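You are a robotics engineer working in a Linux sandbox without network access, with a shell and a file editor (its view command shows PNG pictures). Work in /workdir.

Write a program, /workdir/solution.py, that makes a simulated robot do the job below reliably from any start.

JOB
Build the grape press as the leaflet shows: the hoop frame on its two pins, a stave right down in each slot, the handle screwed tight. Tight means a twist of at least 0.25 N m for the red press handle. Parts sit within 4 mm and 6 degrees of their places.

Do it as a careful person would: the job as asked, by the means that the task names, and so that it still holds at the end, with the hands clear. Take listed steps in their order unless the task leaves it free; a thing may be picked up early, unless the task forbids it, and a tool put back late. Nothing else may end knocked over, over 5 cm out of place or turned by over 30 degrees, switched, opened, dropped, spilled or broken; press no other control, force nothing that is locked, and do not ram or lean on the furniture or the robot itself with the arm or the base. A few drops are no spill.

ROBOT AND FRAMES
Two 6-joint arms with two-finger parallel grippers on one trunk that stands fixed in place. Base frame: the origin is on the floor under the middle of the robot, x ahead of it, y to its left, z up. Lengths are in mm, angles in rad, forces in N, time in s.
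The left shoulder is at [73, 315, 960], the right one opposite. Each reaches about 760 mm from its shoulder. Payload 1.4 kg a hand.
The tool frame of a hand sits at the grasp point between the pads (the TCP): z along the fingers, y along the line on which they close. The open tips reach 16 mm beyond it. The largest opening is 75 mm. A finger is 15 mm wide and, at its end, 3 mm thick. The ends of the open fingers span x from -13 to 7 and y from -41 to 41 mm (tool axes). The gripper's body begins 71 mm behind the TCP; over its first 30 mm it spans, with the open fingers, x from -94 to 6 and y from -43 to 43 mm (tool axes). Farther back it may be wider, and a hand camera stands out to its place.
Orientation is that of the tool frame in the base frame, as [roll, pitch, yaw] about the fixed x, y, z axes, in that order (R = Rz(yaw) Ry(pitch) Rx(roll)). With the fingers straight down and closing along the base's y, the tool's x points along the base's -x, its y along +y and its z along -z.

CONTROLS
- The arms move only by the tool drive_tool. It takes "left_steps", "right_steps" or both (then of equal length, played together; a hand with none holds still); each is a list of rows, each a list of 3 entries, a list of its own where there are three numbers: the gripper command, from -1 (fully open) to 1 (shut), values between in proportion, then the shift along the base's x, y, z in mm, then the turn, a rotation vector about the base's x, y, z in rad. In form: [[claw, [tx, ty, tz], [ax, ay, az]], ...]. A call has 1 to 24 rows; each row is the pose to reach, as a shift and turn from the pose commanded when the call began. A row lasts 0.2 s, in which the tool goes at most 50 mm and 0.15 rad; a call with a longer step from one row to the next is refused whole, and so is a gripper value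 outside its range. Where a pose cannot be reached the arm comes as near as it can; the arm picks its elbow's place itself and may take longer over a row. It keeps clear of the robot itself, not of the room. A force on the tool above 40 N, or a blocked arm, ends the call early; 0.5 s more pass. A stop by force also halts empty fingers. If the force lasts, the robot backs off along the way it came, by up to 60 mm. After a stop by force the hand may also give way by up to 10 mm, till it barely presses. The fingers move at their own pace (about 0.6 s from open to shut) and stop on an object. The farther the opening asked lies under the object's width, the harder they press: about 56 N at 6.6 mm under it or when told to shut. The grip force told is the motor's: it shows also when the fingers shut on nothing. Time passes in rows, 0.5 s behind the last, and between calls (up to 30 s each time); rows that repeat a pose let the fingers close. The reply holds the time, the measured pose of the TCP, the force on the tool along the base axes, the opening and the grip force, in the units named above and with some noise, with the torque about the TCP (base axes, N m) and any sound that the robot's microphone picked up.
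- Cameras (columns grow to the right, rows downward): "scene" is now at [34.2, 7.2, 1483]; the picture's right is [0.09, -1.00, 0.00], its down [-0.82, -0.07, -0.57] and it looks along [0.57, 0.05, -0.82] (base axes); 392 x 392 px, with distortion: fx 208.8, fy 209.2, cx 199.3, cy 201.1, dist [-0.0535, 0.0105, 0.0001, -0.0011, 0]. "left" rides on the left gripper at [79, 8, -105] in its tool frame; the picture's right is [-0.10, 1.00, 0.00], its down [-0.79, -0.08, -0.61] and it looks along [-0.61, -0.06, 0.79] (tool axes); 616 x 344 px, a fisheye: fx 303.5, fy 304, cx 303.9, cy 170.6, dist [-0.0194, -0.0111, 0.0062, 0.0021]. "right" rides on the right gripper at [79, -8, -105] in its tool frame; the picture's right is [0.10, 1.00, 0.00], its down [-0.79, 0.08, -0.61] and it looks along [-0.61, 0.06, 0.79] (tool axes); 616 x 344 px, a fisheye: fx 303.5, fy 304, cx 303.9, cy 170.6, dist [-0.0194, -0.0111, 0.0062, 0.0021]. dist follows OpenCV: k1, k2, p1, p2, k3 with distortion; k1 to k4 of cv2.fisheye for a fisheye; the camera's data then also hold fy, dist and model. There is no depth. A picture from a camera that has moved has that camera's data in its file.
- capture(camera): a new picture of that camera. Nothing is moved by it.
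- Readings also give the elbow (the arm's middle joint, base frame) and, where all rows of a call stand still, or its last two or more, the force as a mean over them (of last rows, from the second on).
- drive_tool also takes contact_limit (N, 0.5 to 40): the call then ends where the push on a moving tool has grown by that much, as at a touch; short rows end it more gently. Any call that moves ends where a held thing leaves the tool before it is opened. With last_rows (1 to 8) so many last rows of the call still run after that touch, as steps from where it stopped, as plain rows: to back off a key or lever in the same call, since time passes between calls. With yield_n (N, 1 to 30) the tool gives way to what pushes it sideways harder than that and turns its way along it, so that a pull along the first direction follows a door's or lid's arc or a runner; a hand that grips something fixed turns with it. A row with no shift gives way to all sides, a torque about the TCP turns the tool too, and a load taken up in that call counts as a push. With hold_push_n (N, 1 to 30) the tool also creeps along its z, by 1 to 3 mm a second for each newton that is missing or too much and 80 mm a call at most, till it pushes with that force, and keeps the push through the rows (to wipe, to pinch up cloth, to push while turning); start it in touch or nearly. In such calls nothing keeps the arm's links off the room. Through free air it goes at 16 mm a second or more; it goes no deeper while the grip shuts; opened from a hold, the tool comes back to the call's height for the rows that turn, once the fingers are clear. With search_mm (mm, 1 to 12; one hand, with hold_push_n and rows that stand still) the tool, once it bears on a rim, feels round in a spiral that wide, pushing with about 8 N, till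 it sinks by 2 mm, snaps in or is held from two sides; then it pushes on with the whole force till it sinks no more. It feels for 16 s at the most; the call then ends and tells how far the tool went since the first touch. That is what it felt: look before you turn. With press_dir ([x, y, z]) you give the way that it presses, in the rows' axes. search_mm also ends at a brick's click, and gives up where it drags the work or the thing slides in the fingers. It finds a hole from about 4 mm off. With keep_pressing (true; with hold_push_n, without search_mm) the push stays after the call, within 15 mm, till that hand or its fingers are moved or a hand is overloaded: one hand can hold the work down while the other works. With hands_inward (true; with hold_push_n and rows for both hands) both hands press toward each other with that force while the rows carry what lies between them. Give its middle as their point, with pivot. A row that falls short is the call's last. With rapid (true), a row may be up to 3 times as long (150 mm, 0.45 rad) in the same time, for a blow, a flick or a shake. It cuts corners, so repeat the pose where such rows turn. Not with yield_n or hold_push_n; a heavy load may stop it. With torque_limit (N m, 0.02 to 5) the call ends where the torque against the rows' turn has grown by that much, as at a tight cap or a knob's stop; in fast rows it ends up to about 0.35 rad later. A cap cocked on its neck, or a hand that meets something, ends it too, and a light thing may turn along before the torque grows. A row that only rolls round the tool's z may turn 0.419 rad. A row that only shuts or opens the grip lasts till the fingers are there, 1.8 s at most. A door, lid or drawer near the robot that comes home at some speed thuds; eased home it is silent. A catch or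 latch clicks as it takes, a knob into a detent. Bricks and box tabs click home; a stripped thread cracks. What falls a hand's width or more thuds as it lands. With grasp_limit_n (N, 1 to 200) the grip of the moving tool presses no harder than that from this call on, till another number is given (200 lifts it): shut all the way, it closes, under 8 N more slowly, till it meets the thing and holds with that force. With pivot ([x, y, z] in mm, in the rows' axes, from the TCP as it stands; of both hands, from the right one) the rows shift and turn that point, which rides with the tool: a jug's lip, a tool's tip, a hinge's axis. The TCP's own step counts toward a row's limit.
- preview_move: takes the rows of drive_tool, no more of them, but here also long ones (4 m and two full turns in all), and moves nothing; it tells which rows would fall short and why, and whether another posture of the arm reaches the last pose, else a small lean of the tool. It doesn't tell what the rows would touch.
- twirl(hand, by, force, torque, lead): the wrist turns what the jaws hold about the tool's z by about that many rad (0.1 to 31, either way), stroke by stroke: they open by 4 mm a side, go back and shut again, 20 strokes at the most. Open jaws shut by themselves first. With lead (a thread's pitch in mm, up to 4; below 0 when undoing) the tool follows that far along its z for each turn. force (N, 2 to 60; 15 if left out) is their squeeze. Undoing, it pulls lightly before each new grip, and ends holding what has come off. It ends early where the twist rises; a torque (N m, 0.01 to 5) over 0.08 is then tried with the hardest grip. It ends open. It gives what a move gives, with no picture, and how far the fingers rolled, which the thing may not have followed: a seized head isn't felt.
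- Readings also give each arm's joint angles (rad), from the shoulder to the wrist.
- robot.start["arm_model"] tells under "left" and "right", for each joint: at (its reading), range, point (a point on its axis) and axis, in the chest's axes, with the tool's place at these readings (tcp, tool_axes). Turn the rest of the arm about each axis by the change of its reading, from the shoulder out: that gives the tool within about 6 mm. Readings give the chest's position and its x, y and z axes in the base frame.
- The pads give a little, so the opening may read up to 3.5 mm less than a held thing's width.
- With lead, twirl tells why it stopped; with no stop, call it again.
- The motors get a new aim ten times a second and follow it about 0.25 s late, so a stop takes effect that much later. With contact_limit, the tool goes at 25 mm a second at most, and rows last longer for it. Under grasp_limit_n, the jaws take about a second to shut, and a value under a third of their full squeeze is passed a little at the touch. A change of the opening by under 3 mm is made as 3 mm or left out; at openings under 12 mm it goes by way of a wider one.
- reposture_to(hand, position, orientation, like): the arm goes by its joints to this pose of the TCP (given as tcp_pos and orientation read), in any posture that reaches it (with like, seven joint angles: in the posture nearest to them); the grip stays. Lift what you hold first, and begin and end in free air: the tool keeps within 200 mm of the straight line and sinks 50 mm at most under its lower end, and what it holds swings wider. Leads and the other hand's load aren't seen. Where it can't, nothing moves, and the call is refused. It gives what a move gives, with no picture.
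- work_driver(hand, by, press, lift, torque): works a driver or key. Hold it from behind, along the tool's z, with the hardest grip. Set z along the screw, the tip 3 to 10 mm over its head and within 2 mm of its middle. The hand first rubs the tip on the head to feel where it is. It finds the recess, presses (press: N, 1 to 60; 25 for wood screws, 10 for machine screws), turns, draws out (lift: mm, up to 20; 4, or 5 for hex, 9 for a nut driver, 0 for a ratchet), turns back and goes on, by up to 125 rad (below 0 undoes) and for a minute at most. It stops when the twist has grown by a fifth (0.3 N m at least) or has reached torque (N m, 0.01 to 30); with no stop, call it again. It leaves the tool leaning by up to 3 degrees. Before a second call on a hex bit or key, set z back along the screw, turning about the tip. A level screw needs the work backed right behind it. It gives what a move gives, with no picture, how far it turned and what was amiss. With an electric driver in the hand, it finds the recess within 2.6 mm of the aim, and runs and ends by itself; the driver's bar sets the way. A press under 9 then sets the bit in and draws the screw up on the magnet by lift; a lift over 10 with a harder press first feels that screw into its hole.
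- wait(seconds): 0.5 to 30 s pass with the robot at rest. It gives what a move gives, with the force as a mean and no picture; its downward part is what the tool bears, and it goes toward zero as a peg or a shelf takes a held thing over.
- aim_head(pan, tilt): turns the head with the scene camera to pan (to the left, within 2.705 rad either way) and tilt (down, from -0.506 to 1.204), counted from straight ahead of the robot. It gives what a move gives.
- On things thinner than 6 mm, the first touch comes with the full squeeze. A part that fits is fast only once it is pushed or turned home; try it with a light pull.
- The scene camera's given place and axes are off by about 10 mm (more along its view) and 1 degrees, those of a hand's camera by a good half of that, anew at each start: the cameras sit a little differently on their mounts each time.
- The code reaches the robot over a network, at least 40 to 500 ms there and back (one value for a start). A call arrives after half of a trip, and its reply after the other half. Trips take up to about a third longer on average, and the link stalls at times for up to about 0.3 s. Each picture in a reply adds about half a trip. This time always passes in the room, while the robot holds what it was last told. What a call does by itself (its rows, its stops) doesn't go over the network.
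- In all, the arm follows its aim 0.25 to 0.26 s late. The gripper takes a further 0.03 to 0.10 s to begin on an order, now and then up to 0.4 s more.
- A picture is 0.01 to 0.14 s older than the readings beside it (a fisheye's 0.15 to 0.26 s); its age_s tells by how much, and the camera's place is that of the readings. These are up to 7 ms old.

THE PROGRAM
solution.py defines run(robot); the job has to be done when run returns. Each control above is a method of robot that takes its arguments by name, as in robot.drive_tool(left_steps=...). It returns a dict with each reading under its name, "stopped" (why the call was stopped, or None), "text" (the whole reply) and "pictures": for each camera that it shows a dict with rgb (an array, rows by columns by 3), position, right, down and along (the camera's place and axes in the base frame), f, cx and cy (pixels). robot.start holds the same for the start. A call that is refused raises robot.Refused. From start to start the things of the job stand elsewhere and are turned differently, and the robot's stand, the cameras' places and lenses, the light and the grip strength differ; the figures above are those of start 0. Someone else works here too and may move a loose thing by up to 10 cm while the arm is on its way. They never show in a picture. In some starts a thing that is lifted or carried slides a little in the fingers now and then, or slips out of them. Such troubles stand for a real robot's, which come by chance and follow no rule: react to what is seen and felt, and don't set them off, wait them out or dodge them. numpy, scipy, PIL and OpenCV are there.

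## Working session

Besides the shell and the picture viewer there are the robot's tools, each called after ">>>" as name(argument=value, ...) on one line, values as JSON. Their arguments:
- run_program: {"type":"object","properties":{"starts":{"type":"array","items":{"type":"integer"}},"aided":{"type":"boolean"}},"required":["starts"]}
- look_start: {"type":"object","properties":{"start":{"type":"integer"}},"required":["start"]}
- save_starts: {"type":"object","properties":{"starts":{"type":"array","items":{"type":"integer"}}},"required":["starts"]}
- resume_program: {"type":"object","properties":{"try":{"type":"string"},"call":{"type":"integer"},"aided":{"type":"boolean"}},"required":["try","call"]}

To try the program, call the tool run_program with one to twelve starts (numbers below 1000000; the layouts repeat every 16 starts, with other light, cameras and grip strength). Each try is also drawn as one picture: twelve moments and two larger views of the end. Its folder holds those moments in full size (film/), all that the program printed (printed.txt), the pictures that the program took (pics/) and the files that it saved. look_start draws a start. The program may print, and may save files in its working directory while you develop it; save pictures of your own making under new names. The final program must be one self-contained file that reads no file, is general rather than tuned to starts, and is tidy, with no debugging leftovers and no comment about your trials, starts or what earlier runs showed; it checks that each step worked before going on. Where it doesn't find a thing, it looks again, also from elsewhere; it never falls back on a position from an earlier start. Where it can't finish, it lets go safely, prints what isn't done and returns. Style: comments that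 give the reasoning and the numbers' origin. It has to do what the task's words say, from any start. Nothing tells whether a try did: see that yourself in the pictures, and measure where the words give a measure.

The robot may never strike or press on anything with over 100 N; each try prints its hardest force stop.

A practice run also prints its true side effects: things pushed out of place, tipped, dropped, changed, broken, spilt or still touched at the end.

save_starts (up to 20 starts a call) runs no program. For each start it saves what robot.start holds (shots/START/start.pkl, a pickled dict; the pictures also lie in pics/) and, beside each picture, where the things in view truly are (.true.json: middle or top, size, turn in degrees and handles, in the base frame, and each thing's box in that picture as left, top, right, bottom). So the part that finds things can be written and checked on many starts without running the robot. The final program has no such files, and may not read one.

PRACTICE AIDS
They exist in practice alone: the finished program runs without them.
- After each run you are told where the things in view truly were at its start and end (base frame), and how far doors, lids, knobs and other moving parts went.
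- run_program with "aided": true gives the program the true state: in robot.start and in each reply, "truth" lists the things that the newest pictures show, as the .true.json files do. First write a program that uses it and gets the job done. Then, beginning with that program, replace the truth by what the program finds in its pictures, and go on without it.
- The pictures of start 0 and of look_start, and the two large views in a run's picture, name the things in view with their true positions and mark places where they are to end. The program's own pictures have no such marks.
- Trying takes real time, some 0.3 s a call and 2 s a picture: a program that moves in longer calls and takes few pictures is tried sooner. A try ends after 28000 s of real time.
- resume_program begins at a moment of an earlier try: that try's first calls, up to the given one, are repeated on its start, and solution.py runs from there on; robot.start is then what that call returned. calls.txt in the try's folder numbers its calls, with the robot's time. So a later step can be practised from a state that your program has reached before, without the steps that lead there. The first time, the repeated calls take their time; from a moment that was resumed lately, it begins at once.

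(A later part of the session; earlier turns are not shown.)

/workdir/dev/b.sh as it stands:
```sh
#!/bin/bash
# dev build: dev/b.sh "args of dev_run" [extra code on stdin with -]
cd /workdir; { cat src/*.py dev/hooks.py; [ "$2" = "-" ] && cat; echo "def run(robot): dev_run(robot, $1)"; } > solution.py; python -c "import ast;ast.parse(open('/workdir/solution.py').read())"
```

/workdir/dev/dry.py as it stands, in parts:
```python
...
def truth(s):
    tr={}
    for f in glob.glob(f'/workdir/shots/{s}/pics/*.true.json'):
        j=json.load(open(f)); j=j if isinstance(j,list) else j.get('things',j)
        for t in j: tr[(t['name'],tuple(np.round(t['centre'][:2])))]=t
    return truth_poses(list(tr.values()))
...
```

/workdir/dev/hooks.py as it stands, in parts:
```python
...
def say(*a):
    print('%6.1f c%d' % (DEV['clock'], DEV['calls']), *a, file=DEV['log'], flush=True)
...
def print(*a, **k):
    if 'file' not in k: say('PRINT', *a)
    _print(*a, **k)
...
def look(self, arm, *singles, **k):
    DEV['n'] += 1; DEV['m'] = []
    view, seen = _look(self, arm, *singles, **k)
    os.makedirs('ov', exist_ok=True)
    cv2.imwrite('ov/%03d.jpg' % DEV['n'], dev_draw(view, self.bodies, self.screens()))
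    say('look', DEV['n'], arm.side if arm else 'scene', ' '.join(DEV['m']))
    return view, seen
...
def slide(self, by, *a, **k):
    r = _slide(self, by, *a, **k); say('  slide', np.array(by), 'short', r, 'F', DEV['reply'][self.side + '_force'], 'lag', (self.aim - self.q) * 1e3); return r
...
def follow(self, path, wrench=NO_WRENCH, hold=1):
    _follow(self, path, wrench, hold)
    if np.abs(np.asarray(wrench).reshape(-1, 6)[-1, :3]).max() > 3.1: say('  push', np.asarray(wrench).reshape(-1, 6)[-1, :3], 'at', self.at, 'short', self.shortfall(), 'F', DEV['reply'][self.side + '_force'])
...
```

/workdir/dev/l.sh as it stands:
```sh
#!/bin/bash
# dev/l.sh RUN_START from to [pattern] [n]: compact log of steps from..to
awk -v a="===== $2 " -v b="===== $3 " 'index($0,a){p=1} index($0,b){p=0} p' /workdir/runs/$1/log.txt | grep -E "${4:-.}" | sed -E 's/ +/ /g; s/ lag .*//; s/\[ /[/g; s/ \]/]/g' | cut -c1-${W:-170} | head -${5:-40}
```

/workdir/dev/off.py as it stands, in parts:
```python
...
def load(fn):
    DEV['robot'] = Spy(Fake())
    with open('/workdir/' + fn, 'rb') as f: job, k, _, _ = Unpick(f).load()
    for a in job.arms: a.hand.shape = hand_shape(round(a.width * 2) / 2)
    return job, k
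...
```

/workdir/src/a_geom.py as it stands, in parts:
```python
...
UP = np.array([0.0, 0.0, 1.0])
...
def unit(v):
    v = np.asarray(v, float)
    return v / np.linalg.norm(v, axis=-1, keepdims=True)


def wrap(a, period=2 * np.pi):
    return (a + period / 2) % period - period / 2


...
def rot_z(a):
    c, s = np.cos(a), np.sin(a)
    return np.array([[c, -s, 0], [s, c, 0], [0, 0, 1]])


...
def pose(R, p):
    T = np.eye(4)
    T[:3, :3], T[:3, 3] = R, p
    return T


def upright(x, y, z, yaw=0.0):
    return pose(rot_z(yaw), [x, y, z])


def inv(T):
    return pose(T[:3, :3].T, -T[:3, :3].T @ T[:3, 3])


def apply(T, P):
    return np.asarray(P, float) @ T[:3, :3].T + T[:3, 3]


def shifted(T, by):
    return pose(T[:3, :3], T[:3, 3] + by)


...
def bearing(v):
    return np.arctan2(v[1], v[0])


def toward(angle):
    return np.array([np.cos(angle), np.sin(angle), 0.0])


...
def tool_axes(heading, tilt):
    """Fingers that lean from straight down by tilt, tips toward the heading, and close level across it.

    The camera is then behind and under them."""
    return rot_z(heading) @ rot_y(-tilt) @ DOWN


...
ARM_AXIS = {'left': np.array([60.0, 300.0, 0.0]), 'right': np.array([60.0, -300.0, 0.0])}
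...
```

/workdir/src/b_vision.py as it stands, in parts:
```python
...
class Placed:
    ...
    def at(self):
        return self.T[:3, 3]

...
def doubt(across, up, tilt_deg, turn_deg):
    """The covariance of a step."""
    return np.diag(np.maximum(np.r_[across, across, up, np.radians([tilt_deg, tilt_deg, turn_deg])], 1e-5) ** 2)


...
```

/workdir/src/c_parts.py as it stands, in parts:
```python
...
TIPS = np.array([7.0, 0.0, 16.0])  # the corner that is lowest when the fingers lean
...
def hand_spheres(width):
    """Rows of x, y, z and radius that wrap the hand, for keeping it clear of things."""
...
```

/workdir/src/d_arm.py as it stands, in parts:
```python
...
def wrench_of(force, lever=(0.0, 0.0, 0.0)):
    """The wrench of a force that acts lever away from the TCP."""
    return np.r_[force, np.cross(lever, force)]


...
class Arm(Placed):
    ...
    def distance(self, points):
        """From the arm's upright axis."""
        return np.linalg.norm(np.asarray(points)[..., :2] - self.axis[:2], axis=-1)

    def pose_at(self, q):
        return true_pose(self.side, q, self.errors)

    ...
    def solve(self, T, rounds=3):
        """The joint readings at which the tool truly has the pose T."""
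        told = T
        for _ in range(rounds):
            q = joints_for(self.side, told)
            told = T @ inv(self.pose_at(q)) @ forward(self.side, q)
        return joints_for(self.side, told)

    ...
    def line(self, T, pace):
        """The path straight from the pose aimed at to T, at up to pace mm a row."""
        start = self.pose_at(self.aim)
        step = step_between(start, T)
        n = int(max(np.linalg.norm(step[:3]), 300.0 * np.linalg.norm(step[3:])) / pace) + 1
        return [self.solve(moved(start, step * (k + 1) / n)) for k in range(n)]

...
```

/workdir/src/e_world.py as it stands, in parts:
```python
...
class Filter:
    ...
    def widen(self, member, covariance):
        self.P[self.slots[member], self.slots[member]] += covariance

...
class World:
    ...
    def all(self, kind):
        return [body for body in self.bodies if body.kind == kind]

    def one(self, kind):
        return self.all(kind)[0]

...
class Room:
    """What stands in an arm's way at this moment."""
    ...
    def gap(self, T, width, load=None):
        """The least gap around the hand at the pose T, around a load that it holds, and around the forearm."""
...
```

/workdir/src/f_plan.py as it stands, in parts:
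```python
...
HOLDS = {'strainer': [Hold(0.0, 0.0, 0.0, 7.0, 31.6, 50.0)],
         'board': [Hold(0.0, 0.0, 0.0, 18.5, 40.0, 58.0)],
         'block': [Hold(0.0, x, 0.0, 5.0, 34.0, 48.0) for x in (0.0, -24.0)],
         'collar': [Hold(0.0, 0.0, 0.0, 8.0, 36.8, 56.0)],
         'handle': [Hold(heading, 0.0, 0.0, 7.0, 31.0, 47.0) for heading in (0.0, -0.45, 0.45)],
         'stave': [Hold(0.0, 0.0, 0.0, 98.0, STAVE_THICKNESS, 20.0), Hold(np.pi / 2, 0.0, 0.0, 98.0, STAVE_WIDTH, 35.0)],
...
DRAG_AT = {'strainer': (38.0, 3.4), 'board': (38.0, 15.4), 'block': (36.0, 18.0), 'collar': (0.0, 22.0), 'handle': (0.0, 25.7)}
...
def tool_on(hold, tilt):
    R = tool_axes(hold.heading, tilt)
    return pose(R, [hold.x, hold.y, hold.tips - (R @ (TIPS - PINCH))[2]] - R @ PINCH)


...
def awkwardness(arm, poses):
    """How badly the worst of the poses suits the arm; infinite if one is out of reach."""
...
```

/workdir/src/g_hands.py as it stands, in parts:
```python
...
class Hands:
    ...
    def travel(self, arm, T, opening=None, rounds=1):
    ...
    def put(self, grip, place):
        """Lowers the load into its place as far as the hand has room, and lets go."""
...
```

```bash
cd /workdir && grep "=====" runs/028_start35/log.txt | head -9; dev/b.sh "resume='/workdir/runs/028_start35/ck02.pkl', last=-1, then=exp" - <<'E'
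def exp(job):
    w=job.world; arm=job.arms[1]
    for kind in ('board','strainer'):
        part=w.one(kind); say(kind, part.at, arm.distance(part.at))
        for tilt,roll,down in ((52,0,6),(47,0,6),(42,0,6),(52,0,2.5),(47,1,6),(25,0,6)):
            for way in (1,-1):
                inward=bearing(arm.axis-part.at); h=inward+np.pi
                point=part.at+38*toward(inward)+DRAG_AT[kind][1]*UP
                R=tool_axes(h,np.radians(tilt))@rot_z(roll*np.pi/2)
                tip=TIPS if not roll else np.array([0,0,16.])+2.3*np.array([0,1,0])*-np.sign(R[2,1])
                T=pose(R,point-R@tip)
                g=Room(w,arm,ignore=[part,*w.arms]).gap(T,0.0)
                if g<1 or awkwardness(arm,[T,shifted(T,40*UP)])==np.inf: say('skip',kind,tilt,roll,g); break
                job.travel(arm,shifted(T,40*UP),0.0,2); w.filter.widen(part,doubt(2,0,0,1)); w.look(arm,part)
                p0=part.at.copy(); arm.slide(-40*UP,10,insist=2.0)
                s=way*28*toward(inward); start=arm.pose_at(arm.aim); lever=R@tip
                arm.follow([arm.aim]*2,wrench_of(-down*UP,lever)); a0=arm.at.copy()
                arm.follow(arm.line(shifted(start,s),5.0),wrench_of(0.45*down*unit(s)-down*UP,lever)); a1=arm.at.copy()
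                T1=shifted(start,(a1-a0)*[1,1,0])
                arm.follow([arm.solve(T1)]+[arm.solve(shifted(T1,l*UP)) for l in (10,25,40)])
                w.put(part,shifted(part.T,(a1-a0)*[.5,.5,0]),None,doubt(14,0,0,5)); w.look(arm,part)
                say('RESULT',kind,'tilt',tilt,'roll',roll,'down',down,'way',way,'tool',a1-a0,'part',part.at-p0)
E
```

```text
   0.0 c0 ===== 0 survey
  42.9 c12 ===== 1 base
 167.9 c73 ===== 2 strainer
 226.0 c104 ===== 3 board
 270.5 c129 ===== 4 block 1
 324.6 c162 ===== 5 block 2
 374.1 c192 ===== 6 block 3
 739.4 c409 ===== FAIL
```

>>> resume_program(try="028_start35", call=73)

```text
start 35: the program ran to its end; ended at 374 s after 127 calls; force stops 0; side effects: none; picture: runs/029_start35/film.png
truly, at the start (base frame, mm): grape press base middle [573.0, 50.0, 830.0], turned -92.0 degrees; steel strainer middle [632.0, -168.0, 751.0], turned -90.0 degrees; round pressing board middle [674.0, -317.0, 755.0], turned -89.0 degrees; pressing block middle [736.0, -188.0, 749.0], turned -96.0 degrees; pressing block middle [544.0, -409.0, 749.0], turned -111.0 degrees; pressing block middle [455.0, -247.0, 749.0], turned -3.0 degrees; brass thrust collar middle [522.0, -111.0, 751.0], turned -147.0 degrees; slotted hoop frame middle [664.0, 348.0, 782.0], turned -75.0 degrees; oak stave middle [413.0, 473.0, 802.0], turned -85.0 degrees; oak stave middle [417.0, 431.0, 802.0], turned -85.0 degrees; oak stave middle [420.0, 390.0, 802.0], turned -85.0 degrees; oak stave middle [424.0, 348.0, 802.0], turned -85.0 degrees; oak stave middle [427.0, 306.0, 802.0], turned -85.0 degrees; oak stave middle [431.0, 264.0, 802.0], turned -85.0 degrees; oak stave middle [465.0, 478.0, 802.0], turned -85.0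 degrees; oak stave middle [469.0, 436.0, 802.0], turned -85.0 degrees
truly, at the end (base frame, mm): grape press base middle [489.0, 59.0, 830.0], turned -87.0 degrees; steel strainer middle [661.0, -161.0, 751.0], turned -92.0 degrees; round pressing board middle [778.0, -315.0, 755.0], turned -85.0 degrees; pressing block middle [737.0, -101.0, 749.0], turned -97.0 degrees; pressing block middle [544.0, -409.0, 749.0], turned -111.0 degrees; pressing block middle [455.0, -247.0, 749.0], turned -3.0 degrees; brass thrust collar middle [522.0, -111.0, 751.0], turned -147.0 degrees; slotted hoop frame middle [664.0, 348.0, 782.0], turned -75.0 degrees; oak stave middle [413.0, 473.0, 802.0], turned -85.0 degrees; oak stave middle [417.0, 431.0, 802.0], turned -85.0 degrees; oak stave middle [420.0, 390.0, 802.0], turned -85.0 degrees; oak stave middle [424.0, 348.0, 802.0], turned -85.0 degrees; oak stave middle [427.0, 306.0, 802.0], turned -85.0 degrees; oak stave middle [431.0, 264.0, 802.0], turned -85.0 degrees; oak stave middle [465.0, 478.0, 802.0], turned -85.0 degrees; oak stave middle [469.0, 436.0, 802.0], turned -85.0 degrees
```

```bash
cd /workdir && grep -E "RESULT|skip|board \[|strainer \[" runs/029_start35/log.txt | sed -E 's/ +/ /g; s/\[ /[/g; s/ \]/]/g' | cut -c1-200
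```

```text
 0.0 c73 board [683.9 -317.4 740.1] 624.104850772143
 193.4 c86 RESULT board tilt 52 roll 0 down 6 way 1 tool [-44.6 1.6 -15.9] part [0.2 -0.8 0.]
 203.9 c93 RESULT board tilt 52 roll 0 down 6 way -1 tool [31.1 -0.4 0.8] part [25.3 -3.6 0.]
 214.4 c100 RESULT board tilt 47 roll 0 down 6 way 1 tool [-41.2 0.3 -15.] part [-0.2 -2.7 0.]
 227.1 c108 RESULT board tilt 47 roll 0 down 6 way -1 tool [32.3 -5.4 0.3] part [20.4 5.2 0.]
 239.4 c116 RESULT board tilt 42 roll 0 down 6 way 1 tool [-26.2 1.1 -0.] part [-23.1 0.4 0.]
 249.5 c123 RESULT board tilt 42 roll 0 down 6 way -1 tool [33.9 -1.4 0.] part [35.2 -4.4 0.]
 261.8 c131 RESULT board tilt 52 roll 0 down 2.5 way 1 tool [-27.6 0.4 0.6] part [-0.9 -0.3 0.]
 271.5 c138 RESULT board tilt 52 roll 0 down 2.5 way -1 tool [29.6 -0.1 -0.3] part [23.9 -3.7 0.]
 285.5 c146 RESULT board tilt 47 roll 1 down 6 way 1 tool [-38.6 0.3 -14.] part [-0.6 -0.6 -0.]
 296.1 c153 RESULT board tilt 47 roll 1 down 6 way -1 tool [31.6 -3.8 -0.] part [24.1 -4.8 0.]
 296.1 c153 skip board 25 0 15.572662483451722
 296.1 c153 strainer [634.6 -166.9 740.2] 589.788832558497
 296.1 c153 skip strainer 52 0 -11.637549507946204
 296.1 c153 skip strainer 47 0 -5.849740952230945
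 310.9 c161 RESULT strainer tilt 42 roll 0 down 6 way 1 tool [-26.1 -5.8 0.2] part [-24.3 -6.8 0.]
 321.0 c168 RESULT strainer tilt 42 roll 0 down 6 way -1 tool [32.3 7.9 0.5] part [31.5 7.5 -0.]
 321.0 c168 skip strainer 52 0 -10.390866726873497
 337.3 c177 RESULT strainer tilt 47 roll 1 down 6 way 1 tool [-29.5 -7.7 -3.5] part [-0. -0.8 0.]
 347.6 c184 RESULT strainer tilt 47 roll 1 down 6 way -1 tool [30.4 5. -0.] part [14.4 3.1 0.]
 363.8 c193 RESULT strainer tilt 25 roll 0 down 6 way 1 tool [-25.3 -6.4 2.6] part [-22.7 -5.7 0.]
 373.9 c200 RESULT strainer tilt 25 roll 0 down 6 way -1 tool [32.8 10.1 0.8] part [30.3 7. 0.]
```

```bash
cd /workdir; cat > /tmp/a.py <<'E'
import sys; sys.path.insert(0,'/workdir/dev')
from dry import *
for s in range(16):
    out=[]
    for k,T in truth(s):
        if k in('stave',): continue
        d,ax=min(((np.linalg.norm((T[:3,3]-a)[:2]),a) for a in ARM_AXIS.values()),key=lambda e:e[0])
        al=np.degrees(abs(wrap(bearing(T[:3,0])-bearing(T[:3,3]-ax),np.pi)))
        if d>585: out.append('%s%.0f'%(k[:3],d)+('/%.0f°'%al if k in('block','frame') else ''))
    print(s,' '.join(out))
E
python /tmp/a.py
```

```text
0 bas634 str660 boa693
1 bas645 str720 boa672 blo595/88° fra640/77°
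2 
3 str587 boa614 blo685/75° fra606/80°
4 str586
5 bas586 boa661
6 blo689/49°
7 
8 bas595
9 
10 boa651
11 str610 boa714 col585 fra612/81°
12 boa602 blo658/87° col619
13 
14 
15 str604 boa607
```

```bash
cd /workdir && grep -n -B7 -A3 "REPLY" runs/028_start35/log.txt | tail -14 | sed -E 's/ +/ /g; s/\[ /[/g; s/ \]/]/g' | cut -c1-250; grep -c REPLY runs/028_start35/log.txt; grep REPLY runs/028_start35/log.txt | cut -c1-160
```

```text
54- 141.8 c59 look 8 scene rack:0.71/1779(0.0,0.0) base:0.85/542(0.3,0.0) fram:0.58/1073(0.0,0.0) handl:0.87/151(0.2,0.1) stra:0.83/199(0.0,0.0) boar:0.87/280(0.0,0.0) bloc:0.74>>0.87/164(0.4,0.3) bloc:0.84/164(0.1,0.1) bloc:0.88/165(0.1,0.0) coll:0.
55- 141.8 c59 touch ('left', array([430.3, 61.3, 794.3]), 'tilt 18', array([-31., 0., 0.]))
--
206- 463.3 c247 touch ('right', array([729.8, -223.3, 773.3]), 'tilt 52', array([-67. , -33.7, 0.]))
207- 469.6 c249 settle right 2 at [742.2 -219.5 837.9] miss [-12.4 -3.8 -19.6] [-7.9 55.9 -5.7] lag [-2.7 -11.3 64.3 3.9 -3.5 -0.2]
208- 469.6 c250 look 44 right bloc:0.97/90(3.9,0.4)
209- 471.7 c251 settle right 1 at [735.2 -220.5 819.8] miss [-3.4 -0.6 -1.3] [-3.9 4.8 2.6] lag [-0.1 -22.2 46.1 -18.5 0.1 4.1]
210- 473.6 c252 slide [-0. -0. -45.] short [-1.5 -1.2 -1.3] F [-0.3, -0.2, 0.6] lag [-1.4 -13.2 33.8 -22.6 -0.1 0.3]
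211- 475.0 c253 push [-0. -0. -6.] at [730.9 -220. 769.8] short [0.9 -1. 4.3] F [0.4, -0.3, 6.0]
212- 476.4 c254 push [-2.2 -1.1 -6.] at [714.8 -238.2 770.5] short [3.7 10.5 3.8] F [1.4, 0.6, 6.4]
213: 477.5 c255 REPLY drive_tool stopped in row 3 (right hand): the force on the tool passed its limit at 40 N (the readings are from after the stop); the commanded pose is now the measured one {} []
214- 477.5 c255 PRINT block 3: the right arm stopped: stopped in row 3 (right hand): the force on the tool passed its limit at 40 N (the readings are from after the stop); the commanded pose is now the measured one
215- 485.8 c259 look 45 scene rack:0.70/1778(0.0,0.0) base:0.79/977(0.1,0.1) fram:0.59/1076(0.1,0.0) handl:0.87/151(0.1,0.0) bloc:0.88/165(0.3,0.0) coll:0.77/90(0.0,0.0)
216- 485.8 c259 touch ('right', array([731.7, -221.4, 773.5]), 'tilt 52', array([-66.9, -33.8, 0.]))
4
  74.2 c26 REPLY drive_tool stopped in row 4 (left hand): the arm was blocked; the commanded pose is now the measured one {} []
 105.1 c41 REPLY drive_tool stopped in row 3 (left hand): the arm was blocked (hand on something outside); the commanded pose is now the measured one {} []
 134.1 c55 REPLY drive_tool stopped in row 3 (left hand): the arm was blocked (hand on something outside); the commanded pose is now the measured one {} []
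 477.5 c255 REPLY drive_tool stopped in row 3 (right hand): the force on the tool passed its limit at 40 N (the readings are from after the stop); the commanded
```

```bash
cd /workdir && ls runs/028_start32 | tr '\n' ' '; grep -E "=====|MISFIT (block|collar|frame)|look .* (bloc|coll)" runs/028_start32/log.txt | awk '/===== 6 /{p=1} p' | grep -vE "===== (9|1[0-9]) " | sed -E 's/ +/ /g' | cut -c1-150 | head -40
```

```text
calls.txt ck00.pkl ck01.pkl ck02.pkl ck03.pkl ck04.pkl ck05.pkl ck06.pkl ck07.pkl ck08.pkl ck09.pkl ck10.pkl ck11.pkl ck12.pkl ck13.pkl ck14.pkl ck15.pkl ck16.pkl ck17.pkl ck18.pkl ck19.pkl ck20.pkl ck21.pkl fail.pkl film film.png log.txt ov pics printed.txt solution.py  412.3 c208 ===== 6 block 3
 421.8 c211 look 40 right bloc:0.99/130(1.5,0.8) handl:0.95/124(1.2,0.2) base:0.81/372(0.8,0.1) coll:0.94/88(0.2,0.0)
 424.5 c213 look 41 right bloc:0.97/129(0.5,0.1) handl:0.96/68(0.3,0.1) base:0.82/217(0.1,0.0) coll:0.89/87(0.1,0.0)
 430.8 c218 look 42 right handl:0.96/113(0.4,0.0) base:0.82/342(0.2,0.0) coll:0.92/88(0.3,0.0) bloc:0.91/100(0.9,0.4)
 438.4 c221 look 43 right handl:0.82/72(1.3,0.0) base:0.69/449(0.3,0.1) bloc:0.92/100(0.0,0.2)
 448.1 c229 look 44 right handl:0.83/60(0.5,0.0) base:0.77/496(1.1,0.2) bloc:0.99/130(0.8,0.5) fram:0.55/258(0.6,0.1)
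 468.5 c234 look 45 left base:0.85/175(0.5,0.1) handl:0.88/65(0.2,0.0) bloc:1.00/108(0.8,0.0) coll:0.94/32(0.2,0.1)
 471.2 c236 look 46 left base:0.88/157(0.6,0.0) bloc:0.98/129(0.2,0.0) handl:0.86/21(0.3,0.0) !coll:0.00/13(0.0,0.0)
 477.5 c241 look 47 left base:0.85/175(1.2,0.1) handl:0.80/96(0.4,0.1) coll:0.89/62(0.2,0.0) bloc:0.96/104(0.7,0.3)
 483.2 c243 look 48 left base:0.86/232(1.2,0.1) handl:0.78/145(0.3,0.0) bloc:0.93/104(0.2,0.1)
 492.6 c250 look 49 left base:0.87/241(0.3,0.1) handl:0.77/145(0.6,0.1) coll:0.89/75(0.1,0.0) bloc:0.94/80(1.0,0.8)
 492.6 c250 MISFIT block high -0.1 tilt 0.7 turn 0.4 xy [-0.4 0.8]
 492.6 c250 ===== 7 frame
 601.0 c313 look 62 left hand:0.91/100(0.0,0.0) base:0.54/487(1.1,0.1) handl:0.89/147(0.5,0.1) coll:1.00/23(0.3,0.1) fram:0.76/663(0.7,1.2)
 601.0 c313 MISFIT frame high 0.4 tilt 0.2 turn 0.4 xy [ 0. -0.]
 601.0 c313 ===== 8 stave 1
 627.7 c328 look 66 left handl:0.74/133(1.2,0.1) coll:0.90/51(0.1,0.0) stav:0.92/74(0.7,0.3)
 645.5 c341 look 67 left handl:0.76/125(0.7,0.1) coll:0.87/71(0.2,0.0) stav:0.85/26(0.6,0.2)
 651.6 c344 look 68 left hand:0.95/100(0.0,0.0) base:0.64/751(0.8,0.1) handl:0.93/121(0.4,0.1) coll:0.97/89(0.2,0.0) stav:0.90/71(0.1,1.5)
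 676.3 c357 look 72 left base:0.75/40(0.3,0.0) handl:0.74/38(0.3,0.0) coll:0.92/72(0.2,0.0) stav:0.89/74(0.2,0.1)
 689.3 c367 look 73 left base:0.73/33(0.5,0.0) handl:0.76/29(0.2,0.0) coll:0.97/69(0.2,0.0) stav:0.89/37(0.9,0.2)
 775.0 c417 look 87 left base:0.75/620(0.4,0.0) handl:0.79/144(0.2,0.0) coll:0.88/67(0.1,0.0) stav:0.96/116(1.2,0.5)
 785.6 c424 look 88 left base:0.77/643(0.9,0.0) handl:0.80/144(0.2,0.0) coll:0.89/63(0.2,0.0) stav:0.85/55(0.8,0.5)
 811.0 c437 look 92 left base:0.72/863(0.4,0.0) coll:0.98/89(0.1,0.0) stav:0.89/132(2.2,1.0)
 819.1 c443 look 93 left base:0.73/815(1.1,0.1) coll:0.93/89(0.2,0.0) stav:0.86/133(0.2,0.2)
 836.4 c455 look 94 left base:0.71/859(0.8,0.0) coll:0.98/89(0.5,0.1) stav:0.80/65(1.4,0.2)
 875.9 c478 look 99 left base:0.71/1151(0.7,0.1) handl:0.73/144(0.4,0.1) coll:0.75/57(0.1,0.0) stav:0.95/66(1.7,0.7)
 897.0 c489 look 103 left base:0.69/993(0.8,0.1) handl:0.88/147(0.1,0.0) coll:0.85/88(0.1,0.0) stav:0.88/102(0.2,0.1)
 912.3 c499 look 104 left base:0.69/1219(0.4,0.1) handl:0.90/147(0.1,0.0) coll:0.91/88(0.1,0.0) stav:0.92/65(1.9,0.8)
 938.8 c513 look 108 left base:0.65/1055(0.2,0.0) rack:0.91/308(0.1,0.0) handl:0.98/134(0.4,0.0) coll:1.00/89(0.1,0.0) stav:0.89/100(0.2,0.1)
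 952.6 c522 look 109 left base:0.67/1261(0.4,0.0) rack:0.91/295(0.1,0.0) handl:0.95/127(0.4,0.0) coll:1.00/89(0.1,0.0) stav:0.91/65(1.8,1.0)
 979.3 c536 look 113 left base:0.63/891(0.7,0.1) rack:0.92/500(0.6,0.1) coll:1.00/38(0.4,0.0) stav:0.84/80(2.0,0.9)
 992.3 c545 look 114 left base:0.66/1085(1.3,0.1) rack:0.93/487(0.5,0.1) coll:1.00/37(0.1,0.0) stav:0.56/39(3.9,2.3)
1027.5 c561 look 118 left base:0.71/843(0.5,0.0) handl:0.97/147(0.9,0.4) coll:0.90/90(0.2,0.0) stav:0.80/128(0.2,0.2)
1040.5 c569 look 119 left handl:0.96/142(0.9,0.1) coll:0.99/90(0.2,0.0) stav:0.72/69(1.2,1.0)
1044.3 c571 look 120 left hand:0.96/100(0.0,0.0) base:0.65/1437(0.1,0.1) handl:0.92/145(0.4,0.0) coll:0.92/89(0.1,0.0) stav:0.61/62(0.2,0.3)
1091.7 c597 look 126 left hand:0.95/100(0.0,0.0) base:0.59/1463(0.2,0.0) handl:0.97/146(0.4,0.0) coll:0.92/89(0.1,0.0) stav:0.71/69(0.4,0.5)
1091.7 c597 ===== 20 collar
1106.7 c602 look 127 right base:0.66/651(1.2,0.1) coll:0.92/87(0.7,4.3)
1109.8 c604 look 128 right base:0.72/405(0.6,0.0) coll:0.94/86(0.9,1.0)
```

```bash
cd /workdir && cat dev/ov.py | head -20; ls runs/028_start32/ov | tail -2; grep -E "===== 2[01]|look 1(29|3[0-9]) " runs/028_start32/log.txt | cut -c1-140; python dev/ov.py 028_start32 0.62 62 126 132 136
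```

```text
import sys,cv2,numpy as np,glob
d=glob.glob('/workdir/runs/%s*'%sys.argv[1])[-1]; ims=[]
import os
for n in [n for n in sys.argv[3:] if os.path.exists("%s/ov/%03d.jpg"%(d,int(n)))]:
    im=cv2.imread('%s/ov/%03d.jpg'%(d,int(n))); k=float(sys.argv[2]); im=cv2.resize(im,None,fx=k,fy=k,interpolation=cv2.INTER_AREA); cv2.putText(im,n,(4,18),0,.6,(0,255,255),2); ims.append(im)
h=max(i.shape[0] for i in ims); w=max(i.shape[1] for i in ims); cols=min(len(ims),max(1,1900//w))
ims=[cv2.copyMakeBorder(i,0,h-i.shape[0],0,w-i.shape[1],0) for i in ims]
while len(ims)%cols: ims.append(ims[0]*0)
cv2.imwrite('/workdir/dev/m.png',np.vstack([np.hstack(ims[i:i+cols]) for i in range(0,len(ims),cols)]))
142.jpg
143.jpg
1091.7 c597 ===== 20 collar
1116.4 c609 look 129 right base:0.63/604(1.8,0.2) coll:0.94/79(1.2,0.3)
1123.4 c612 look 130 right base:0.67/851(0.6,0.0) rack:0.99/219(0.3,0.1) coll:0.89/79(0.1,0.1)
1133.6 c620 look 131 right base:0.71/792(1.3,0.1) rack:0.97/222(0.5,0.1) coll:0.86/78(1.6,0.2)
1133.6 c620 ===== 21 handle
1155.0 c626 look 132 left handl:0.87/126(0.9,0.0)
1157.3 c628 look 133 left handl:0.79/131(0.6,0.2)
1163.7 c633 look 134 left handl:0.86/102(1.2,0.3)
1172.1 c637 look 135 left base:0.58/698(1.9,0.1) rack:0.98/238(0.9,0.1) handl:0.87/102(0.2,0.2)
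1179.1 c643 look 136 left base:0.62/701(0.8,0.0) rack:0.99/245(0.6,0.1) handl:0.81>>0.88/102(0.7,0.7)
1181.7 c645 look 137 left base:0.62/699(0.5,0.0) rack:0.99/239(0.1,0.0) handl:0.91/102(0.0,0.1)
1188.5 c651 look 138 left base:0.59/708(0.8,0.0) rack:0.99/257(0.4,0.1) handl:0.61>>0.86/101(0.3,2.4)
1196.1 c656 look 139 left base:0.62/655(2.2,0.2) rack:0.99/180(0.5,0.1) handl:0.80/97(0.1,0.2)
```

View /workdir/dev/m.png

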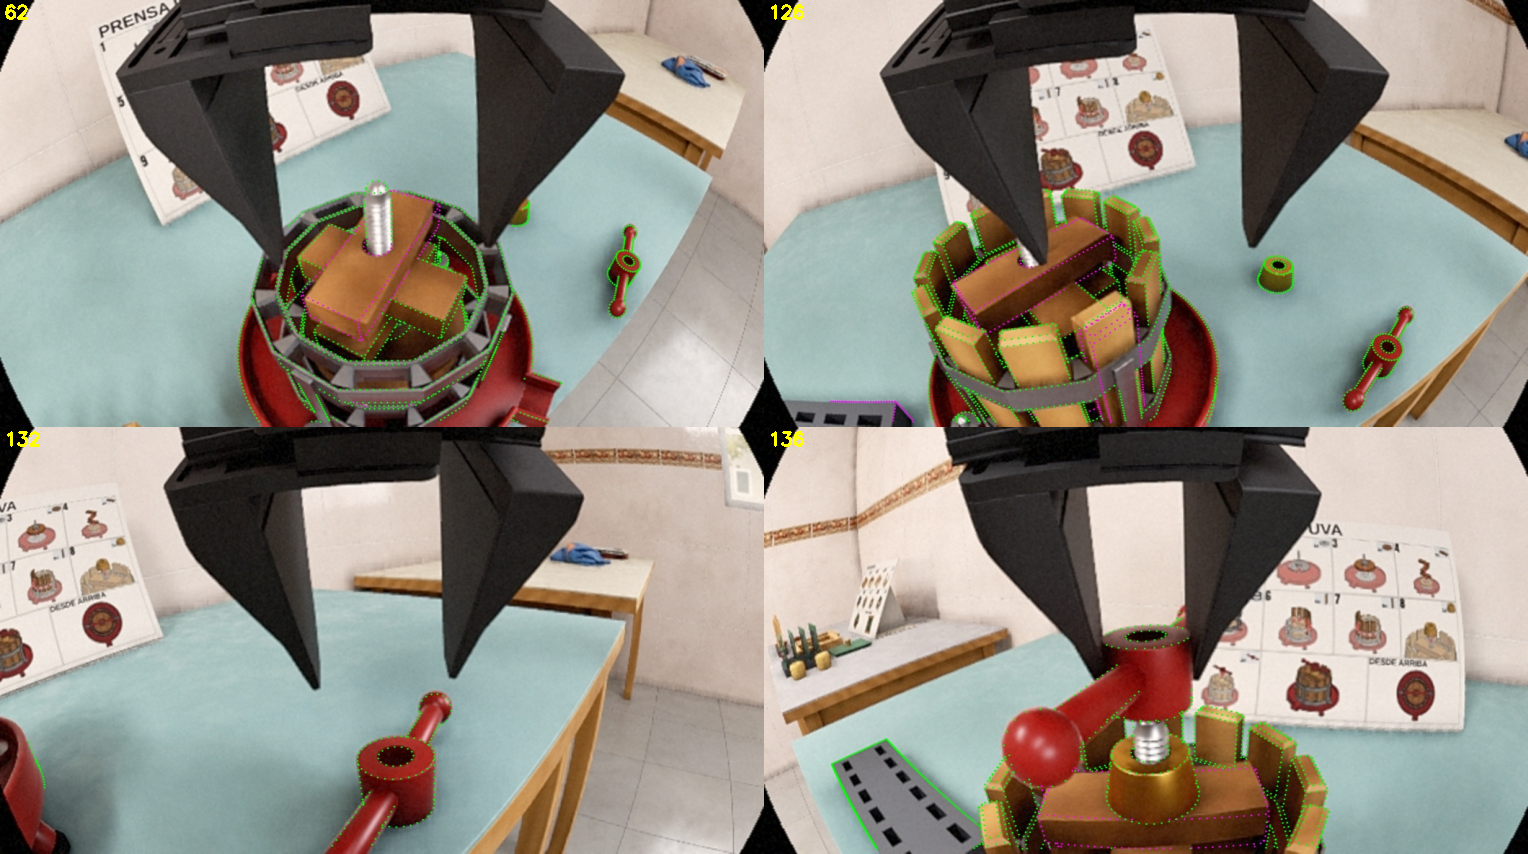

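```bash
cd /workdir; W=190 dev/l.sh 028_start32 7 8 'grip|slide|settle' 60 | tail -14; cat > /tmp/a.py <<'E'
import sys; sys.path.insert(0,'/workdir/dev')
from off import *
job,k=load('runs/028_start32/ck08.pkl'); w=job.world; fr=w.one('frame')
for hold in HOLDS['frame']:
  for tilt in (25,42,52):
    out=[]
    for width in (16,22,28):
        g=[]
        for lift in np.arange(0,60,4.):
            T=shifted(fr.T@tool_on(hold,np.radians(tilt)),lift*UP); S=hand_spheres(width); P=apply(T,S[:,:3])
            g.append(min(np.min(b.shape.distance(apply(inv(b.T),P))-S[:,3]) for b in w.all('block')))
        out.append(min(g))
    print('%4.0f %4.0f'%(np.degrees(bearing([hold.x,hold.y])),np.degrees(hold.heading)),tilt,np.array(out),end=' | ')
  print()
E
python /tmp/a.py
```

```text
 541.0 c279 grip 28.0 -> 28.1 at [439. 645.5 821.1]
 542.6 c281 grip frame left hold [4.2 -58.9 34. 63. 16. 28.] tilt 37 turns 0 180 0.3s
 549.8 c283 settle left 2 at [414.8 558.3 875.3] miss [-1.5 -1. -0.3] [8.1 3.8 1.3]
 552.4 c285 settle left 1 at [413.6 558.6 848.3] miss [-0.7 -1.1 1.7] [9.3 2.8 -4.1]
 560.1 c290 settle left 4 at [414.1 558.2 850.7] miss [-1.1 -0.6 -0.7] [4.8 2.9 -1.3]
 561.7 c291 slide [-0. -0. -30.] short [-1.7 -1.5 -1.5] F [-0.1, 0.1, 0.8]
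 562.9 c292 grip 0.0 -> 16.6 at [412.8 557.4 820.1]
 564.6 c293 slide [0. 0. 55.] short [-3.1 -2.2 1.7] F [0.2, -0.1, -3.6]
 577.2 c297 settle left 3 at [480.9 -15.2 1009.3] miss [-1.3 -1.9 1.9] [0.4 -0.4 -5.5]
 585.3 c303 settle left 5 at [475.5 -14.9 1006.1] miss [3.9 -2.4 5.1] [-13.3 -17.7 -1.5]
 587.1 c304 slide [-0. -0. -26.] short [0. -0.9 1.5] F [2.3, -2.4, -2.3]
 591.4 c306 slide [-0. -0. -131.] short [0.8 -0.9 -1.5] F [0.7, -0.7, -2.3]
 593.9 c308 grip 28.0 -> 27.7 at [478.3 -17.4 855.1]
 601.0 c312 settle left 2 at [448.8 76.3 946.1] miss [-2.3 0.3 -5.5] [6.6 18.1 -2.5]
  30  -60 25 [ 1.3 -0.1 -1.2] |   30  -60 42 [4.3 2.5 1. ] |   30  -60 52 [4.7 3.1 1.2] | 
  30  120 25 [-0.3 -2.3 -4.2] |   30  120 42 [ 1.2 -1.3 -3.9] |   30  120 52 [ 1.  -1.6 -4.3] | 
  60  -30 25 [ 2.4  1.6 -0.9] |   60  -30 42 [ 2.8  0.2 -1.4] |   60  -30 52 [ 3.3  0.7 -1.8] | 
  60  150 25 [ 4.1  2.2 -0.4] |   60  150 42 [3.4 1.9 0.1] |   60  150 52 [3.5 2.2 0.7] | 
 120   30 25 [ 4.7  2.5 -0.1] |  120   30 42 [5.2 2.7 1.6] |  120   30 52 [4.9 2.3 1.4] | 
 120  210 25 [ 3.5  2.  -0.3] |  120  210 42 [ 3.5  1.3 -0.4] |  120  210 52 [ 3.3  1.1 -0.4] | 
 150   60 25 [ 0.7 -1.1 -3.7] |  150   60 42 [ 0.5 -0.2 -2.8] |  150   60 52 [ 2.  -0.6 -3.2] | 
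 150  240 25 [ 2.7  1.2 -0.3] |  150  240 42 [5.7 3.9 2.2] |  150  240 52 [5.5 3.9 2. ] | 
```

```bash
cd /workdir && cat > /tmp/a.py <<'E'
import sys; sys.path.insert(0,'/workdir/dev')
from off import *
job,k=load('runs/028_start32/ck08.pkl'); w=job.world; fr=w.one('frame')
B=sorted(w.all('block'),key=lambda b:b.at[2])
for i,b in enumerate(B): b.local=upright(0,0,86+18*i,i*np.pi/2)
fr.local=upright(0,0,34)
for hold in HOLDS['frame'][:4]:
  for tilt in (25,42,52):
        g=[]
        for lift in (0,8,16,24,32,40):
            T=shifted(fr.T@tool_on(hold,np.radians(tilt)),lift*UP); S=hand_spheres(22); P=apply(T,S[:,:3])
            g.append([np.min(b.shape.distance(apply(inv(b.T),P))-S[:,3]) for b in B])
        g=np.array(g)
        print('%4.0f %4.0f'%(np.degrees(bearing([hold.x,hold.y])),np.degrees(hold.heading)),tilt,g.min(1),g.argmin(1))
E
python /tmp/a.py; grep -h "grip frame" runs/028*/log.txt | cut -c1-110 | sed -E 's/ +/ /g'
```

```text
  30  -60 25 [-0.2  2.   2.4  2.8  3.2  3.4] [2 2 2 2 2 2]
  30  -60 42 [2.9 2.8 2.8 2.8 4.  6.2] [2 2 2 2 2 2]
  30  -60 52 [4.2 3.2 3.2 3.2 4.1 5.8] [0 2 2 2 2 2]
  30  120 25 [-1.7 -1.   1.   2.2  2.2  4.3] [2 2 2 2 2 2]
  30  120 42 [-0.7 -0.7  1.1  1.1  2.   5.9] [2 2 2 2 2 2]
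  30  120 52 [-1.1  0.2  1.3  1.3  2.   4.4] [2 2 2 2 2 2]
  60  -30 25 [ 1.9  2.2  2.2  4.3  7.  15. ] [1 1 1 1 1 1]
  60  -30 42 [ 1.1  1.6  2.   6.2  9.5 15. ] [1 1 1 1 1 1]
  60  -30 52 [ 1.3  1.3  2.   6.4 10.1 15. ] [1 1 1 1 1 1]
  60  150 25 [ 2.8  3.2  3.2  4.8  9.9 15. ] [1 1 1 1 1 1]
  60  150 42 [ 2.   2.8  4.   6.7 11.2 15. ] [2 1 1 1 1 1]
  60  150 52 [ 1.6  3.2  4.2  5.7  9.4 15. ] [2 1 1 1 1 1]
 497.6 c252 grip frame left hold [ 4.2 -58.9 34. 63. 16. 28. ] tilt 18 turns 0 0 0.1s
 497.6 c252 grip frame left hold [-0.5 34. 58.9 63. 16. 28. ] tilt 18 turns 0 0 0.1s
 542.6 c281 grip frame left hold [ 4.2 -58.9 34. 63. 16. 28. ] tilt 37 turns 0 180 0.3s
 387.5 c162 grip frame left hold [-1. 58.9 34. 63. 16. 28. ] tilt 10 turns 0 0 0.0s
 387.5 c162 grip frame left hold [ 4.2 -58.9 34. 63. 16. 28. ] tilt 10 turns 0 180 0.1s
 444.1 c188 grip frame left hold [ 4.2 -58.9 34. 63. 16. 28. ] tilt 42 turns 0 180 0.4s
```

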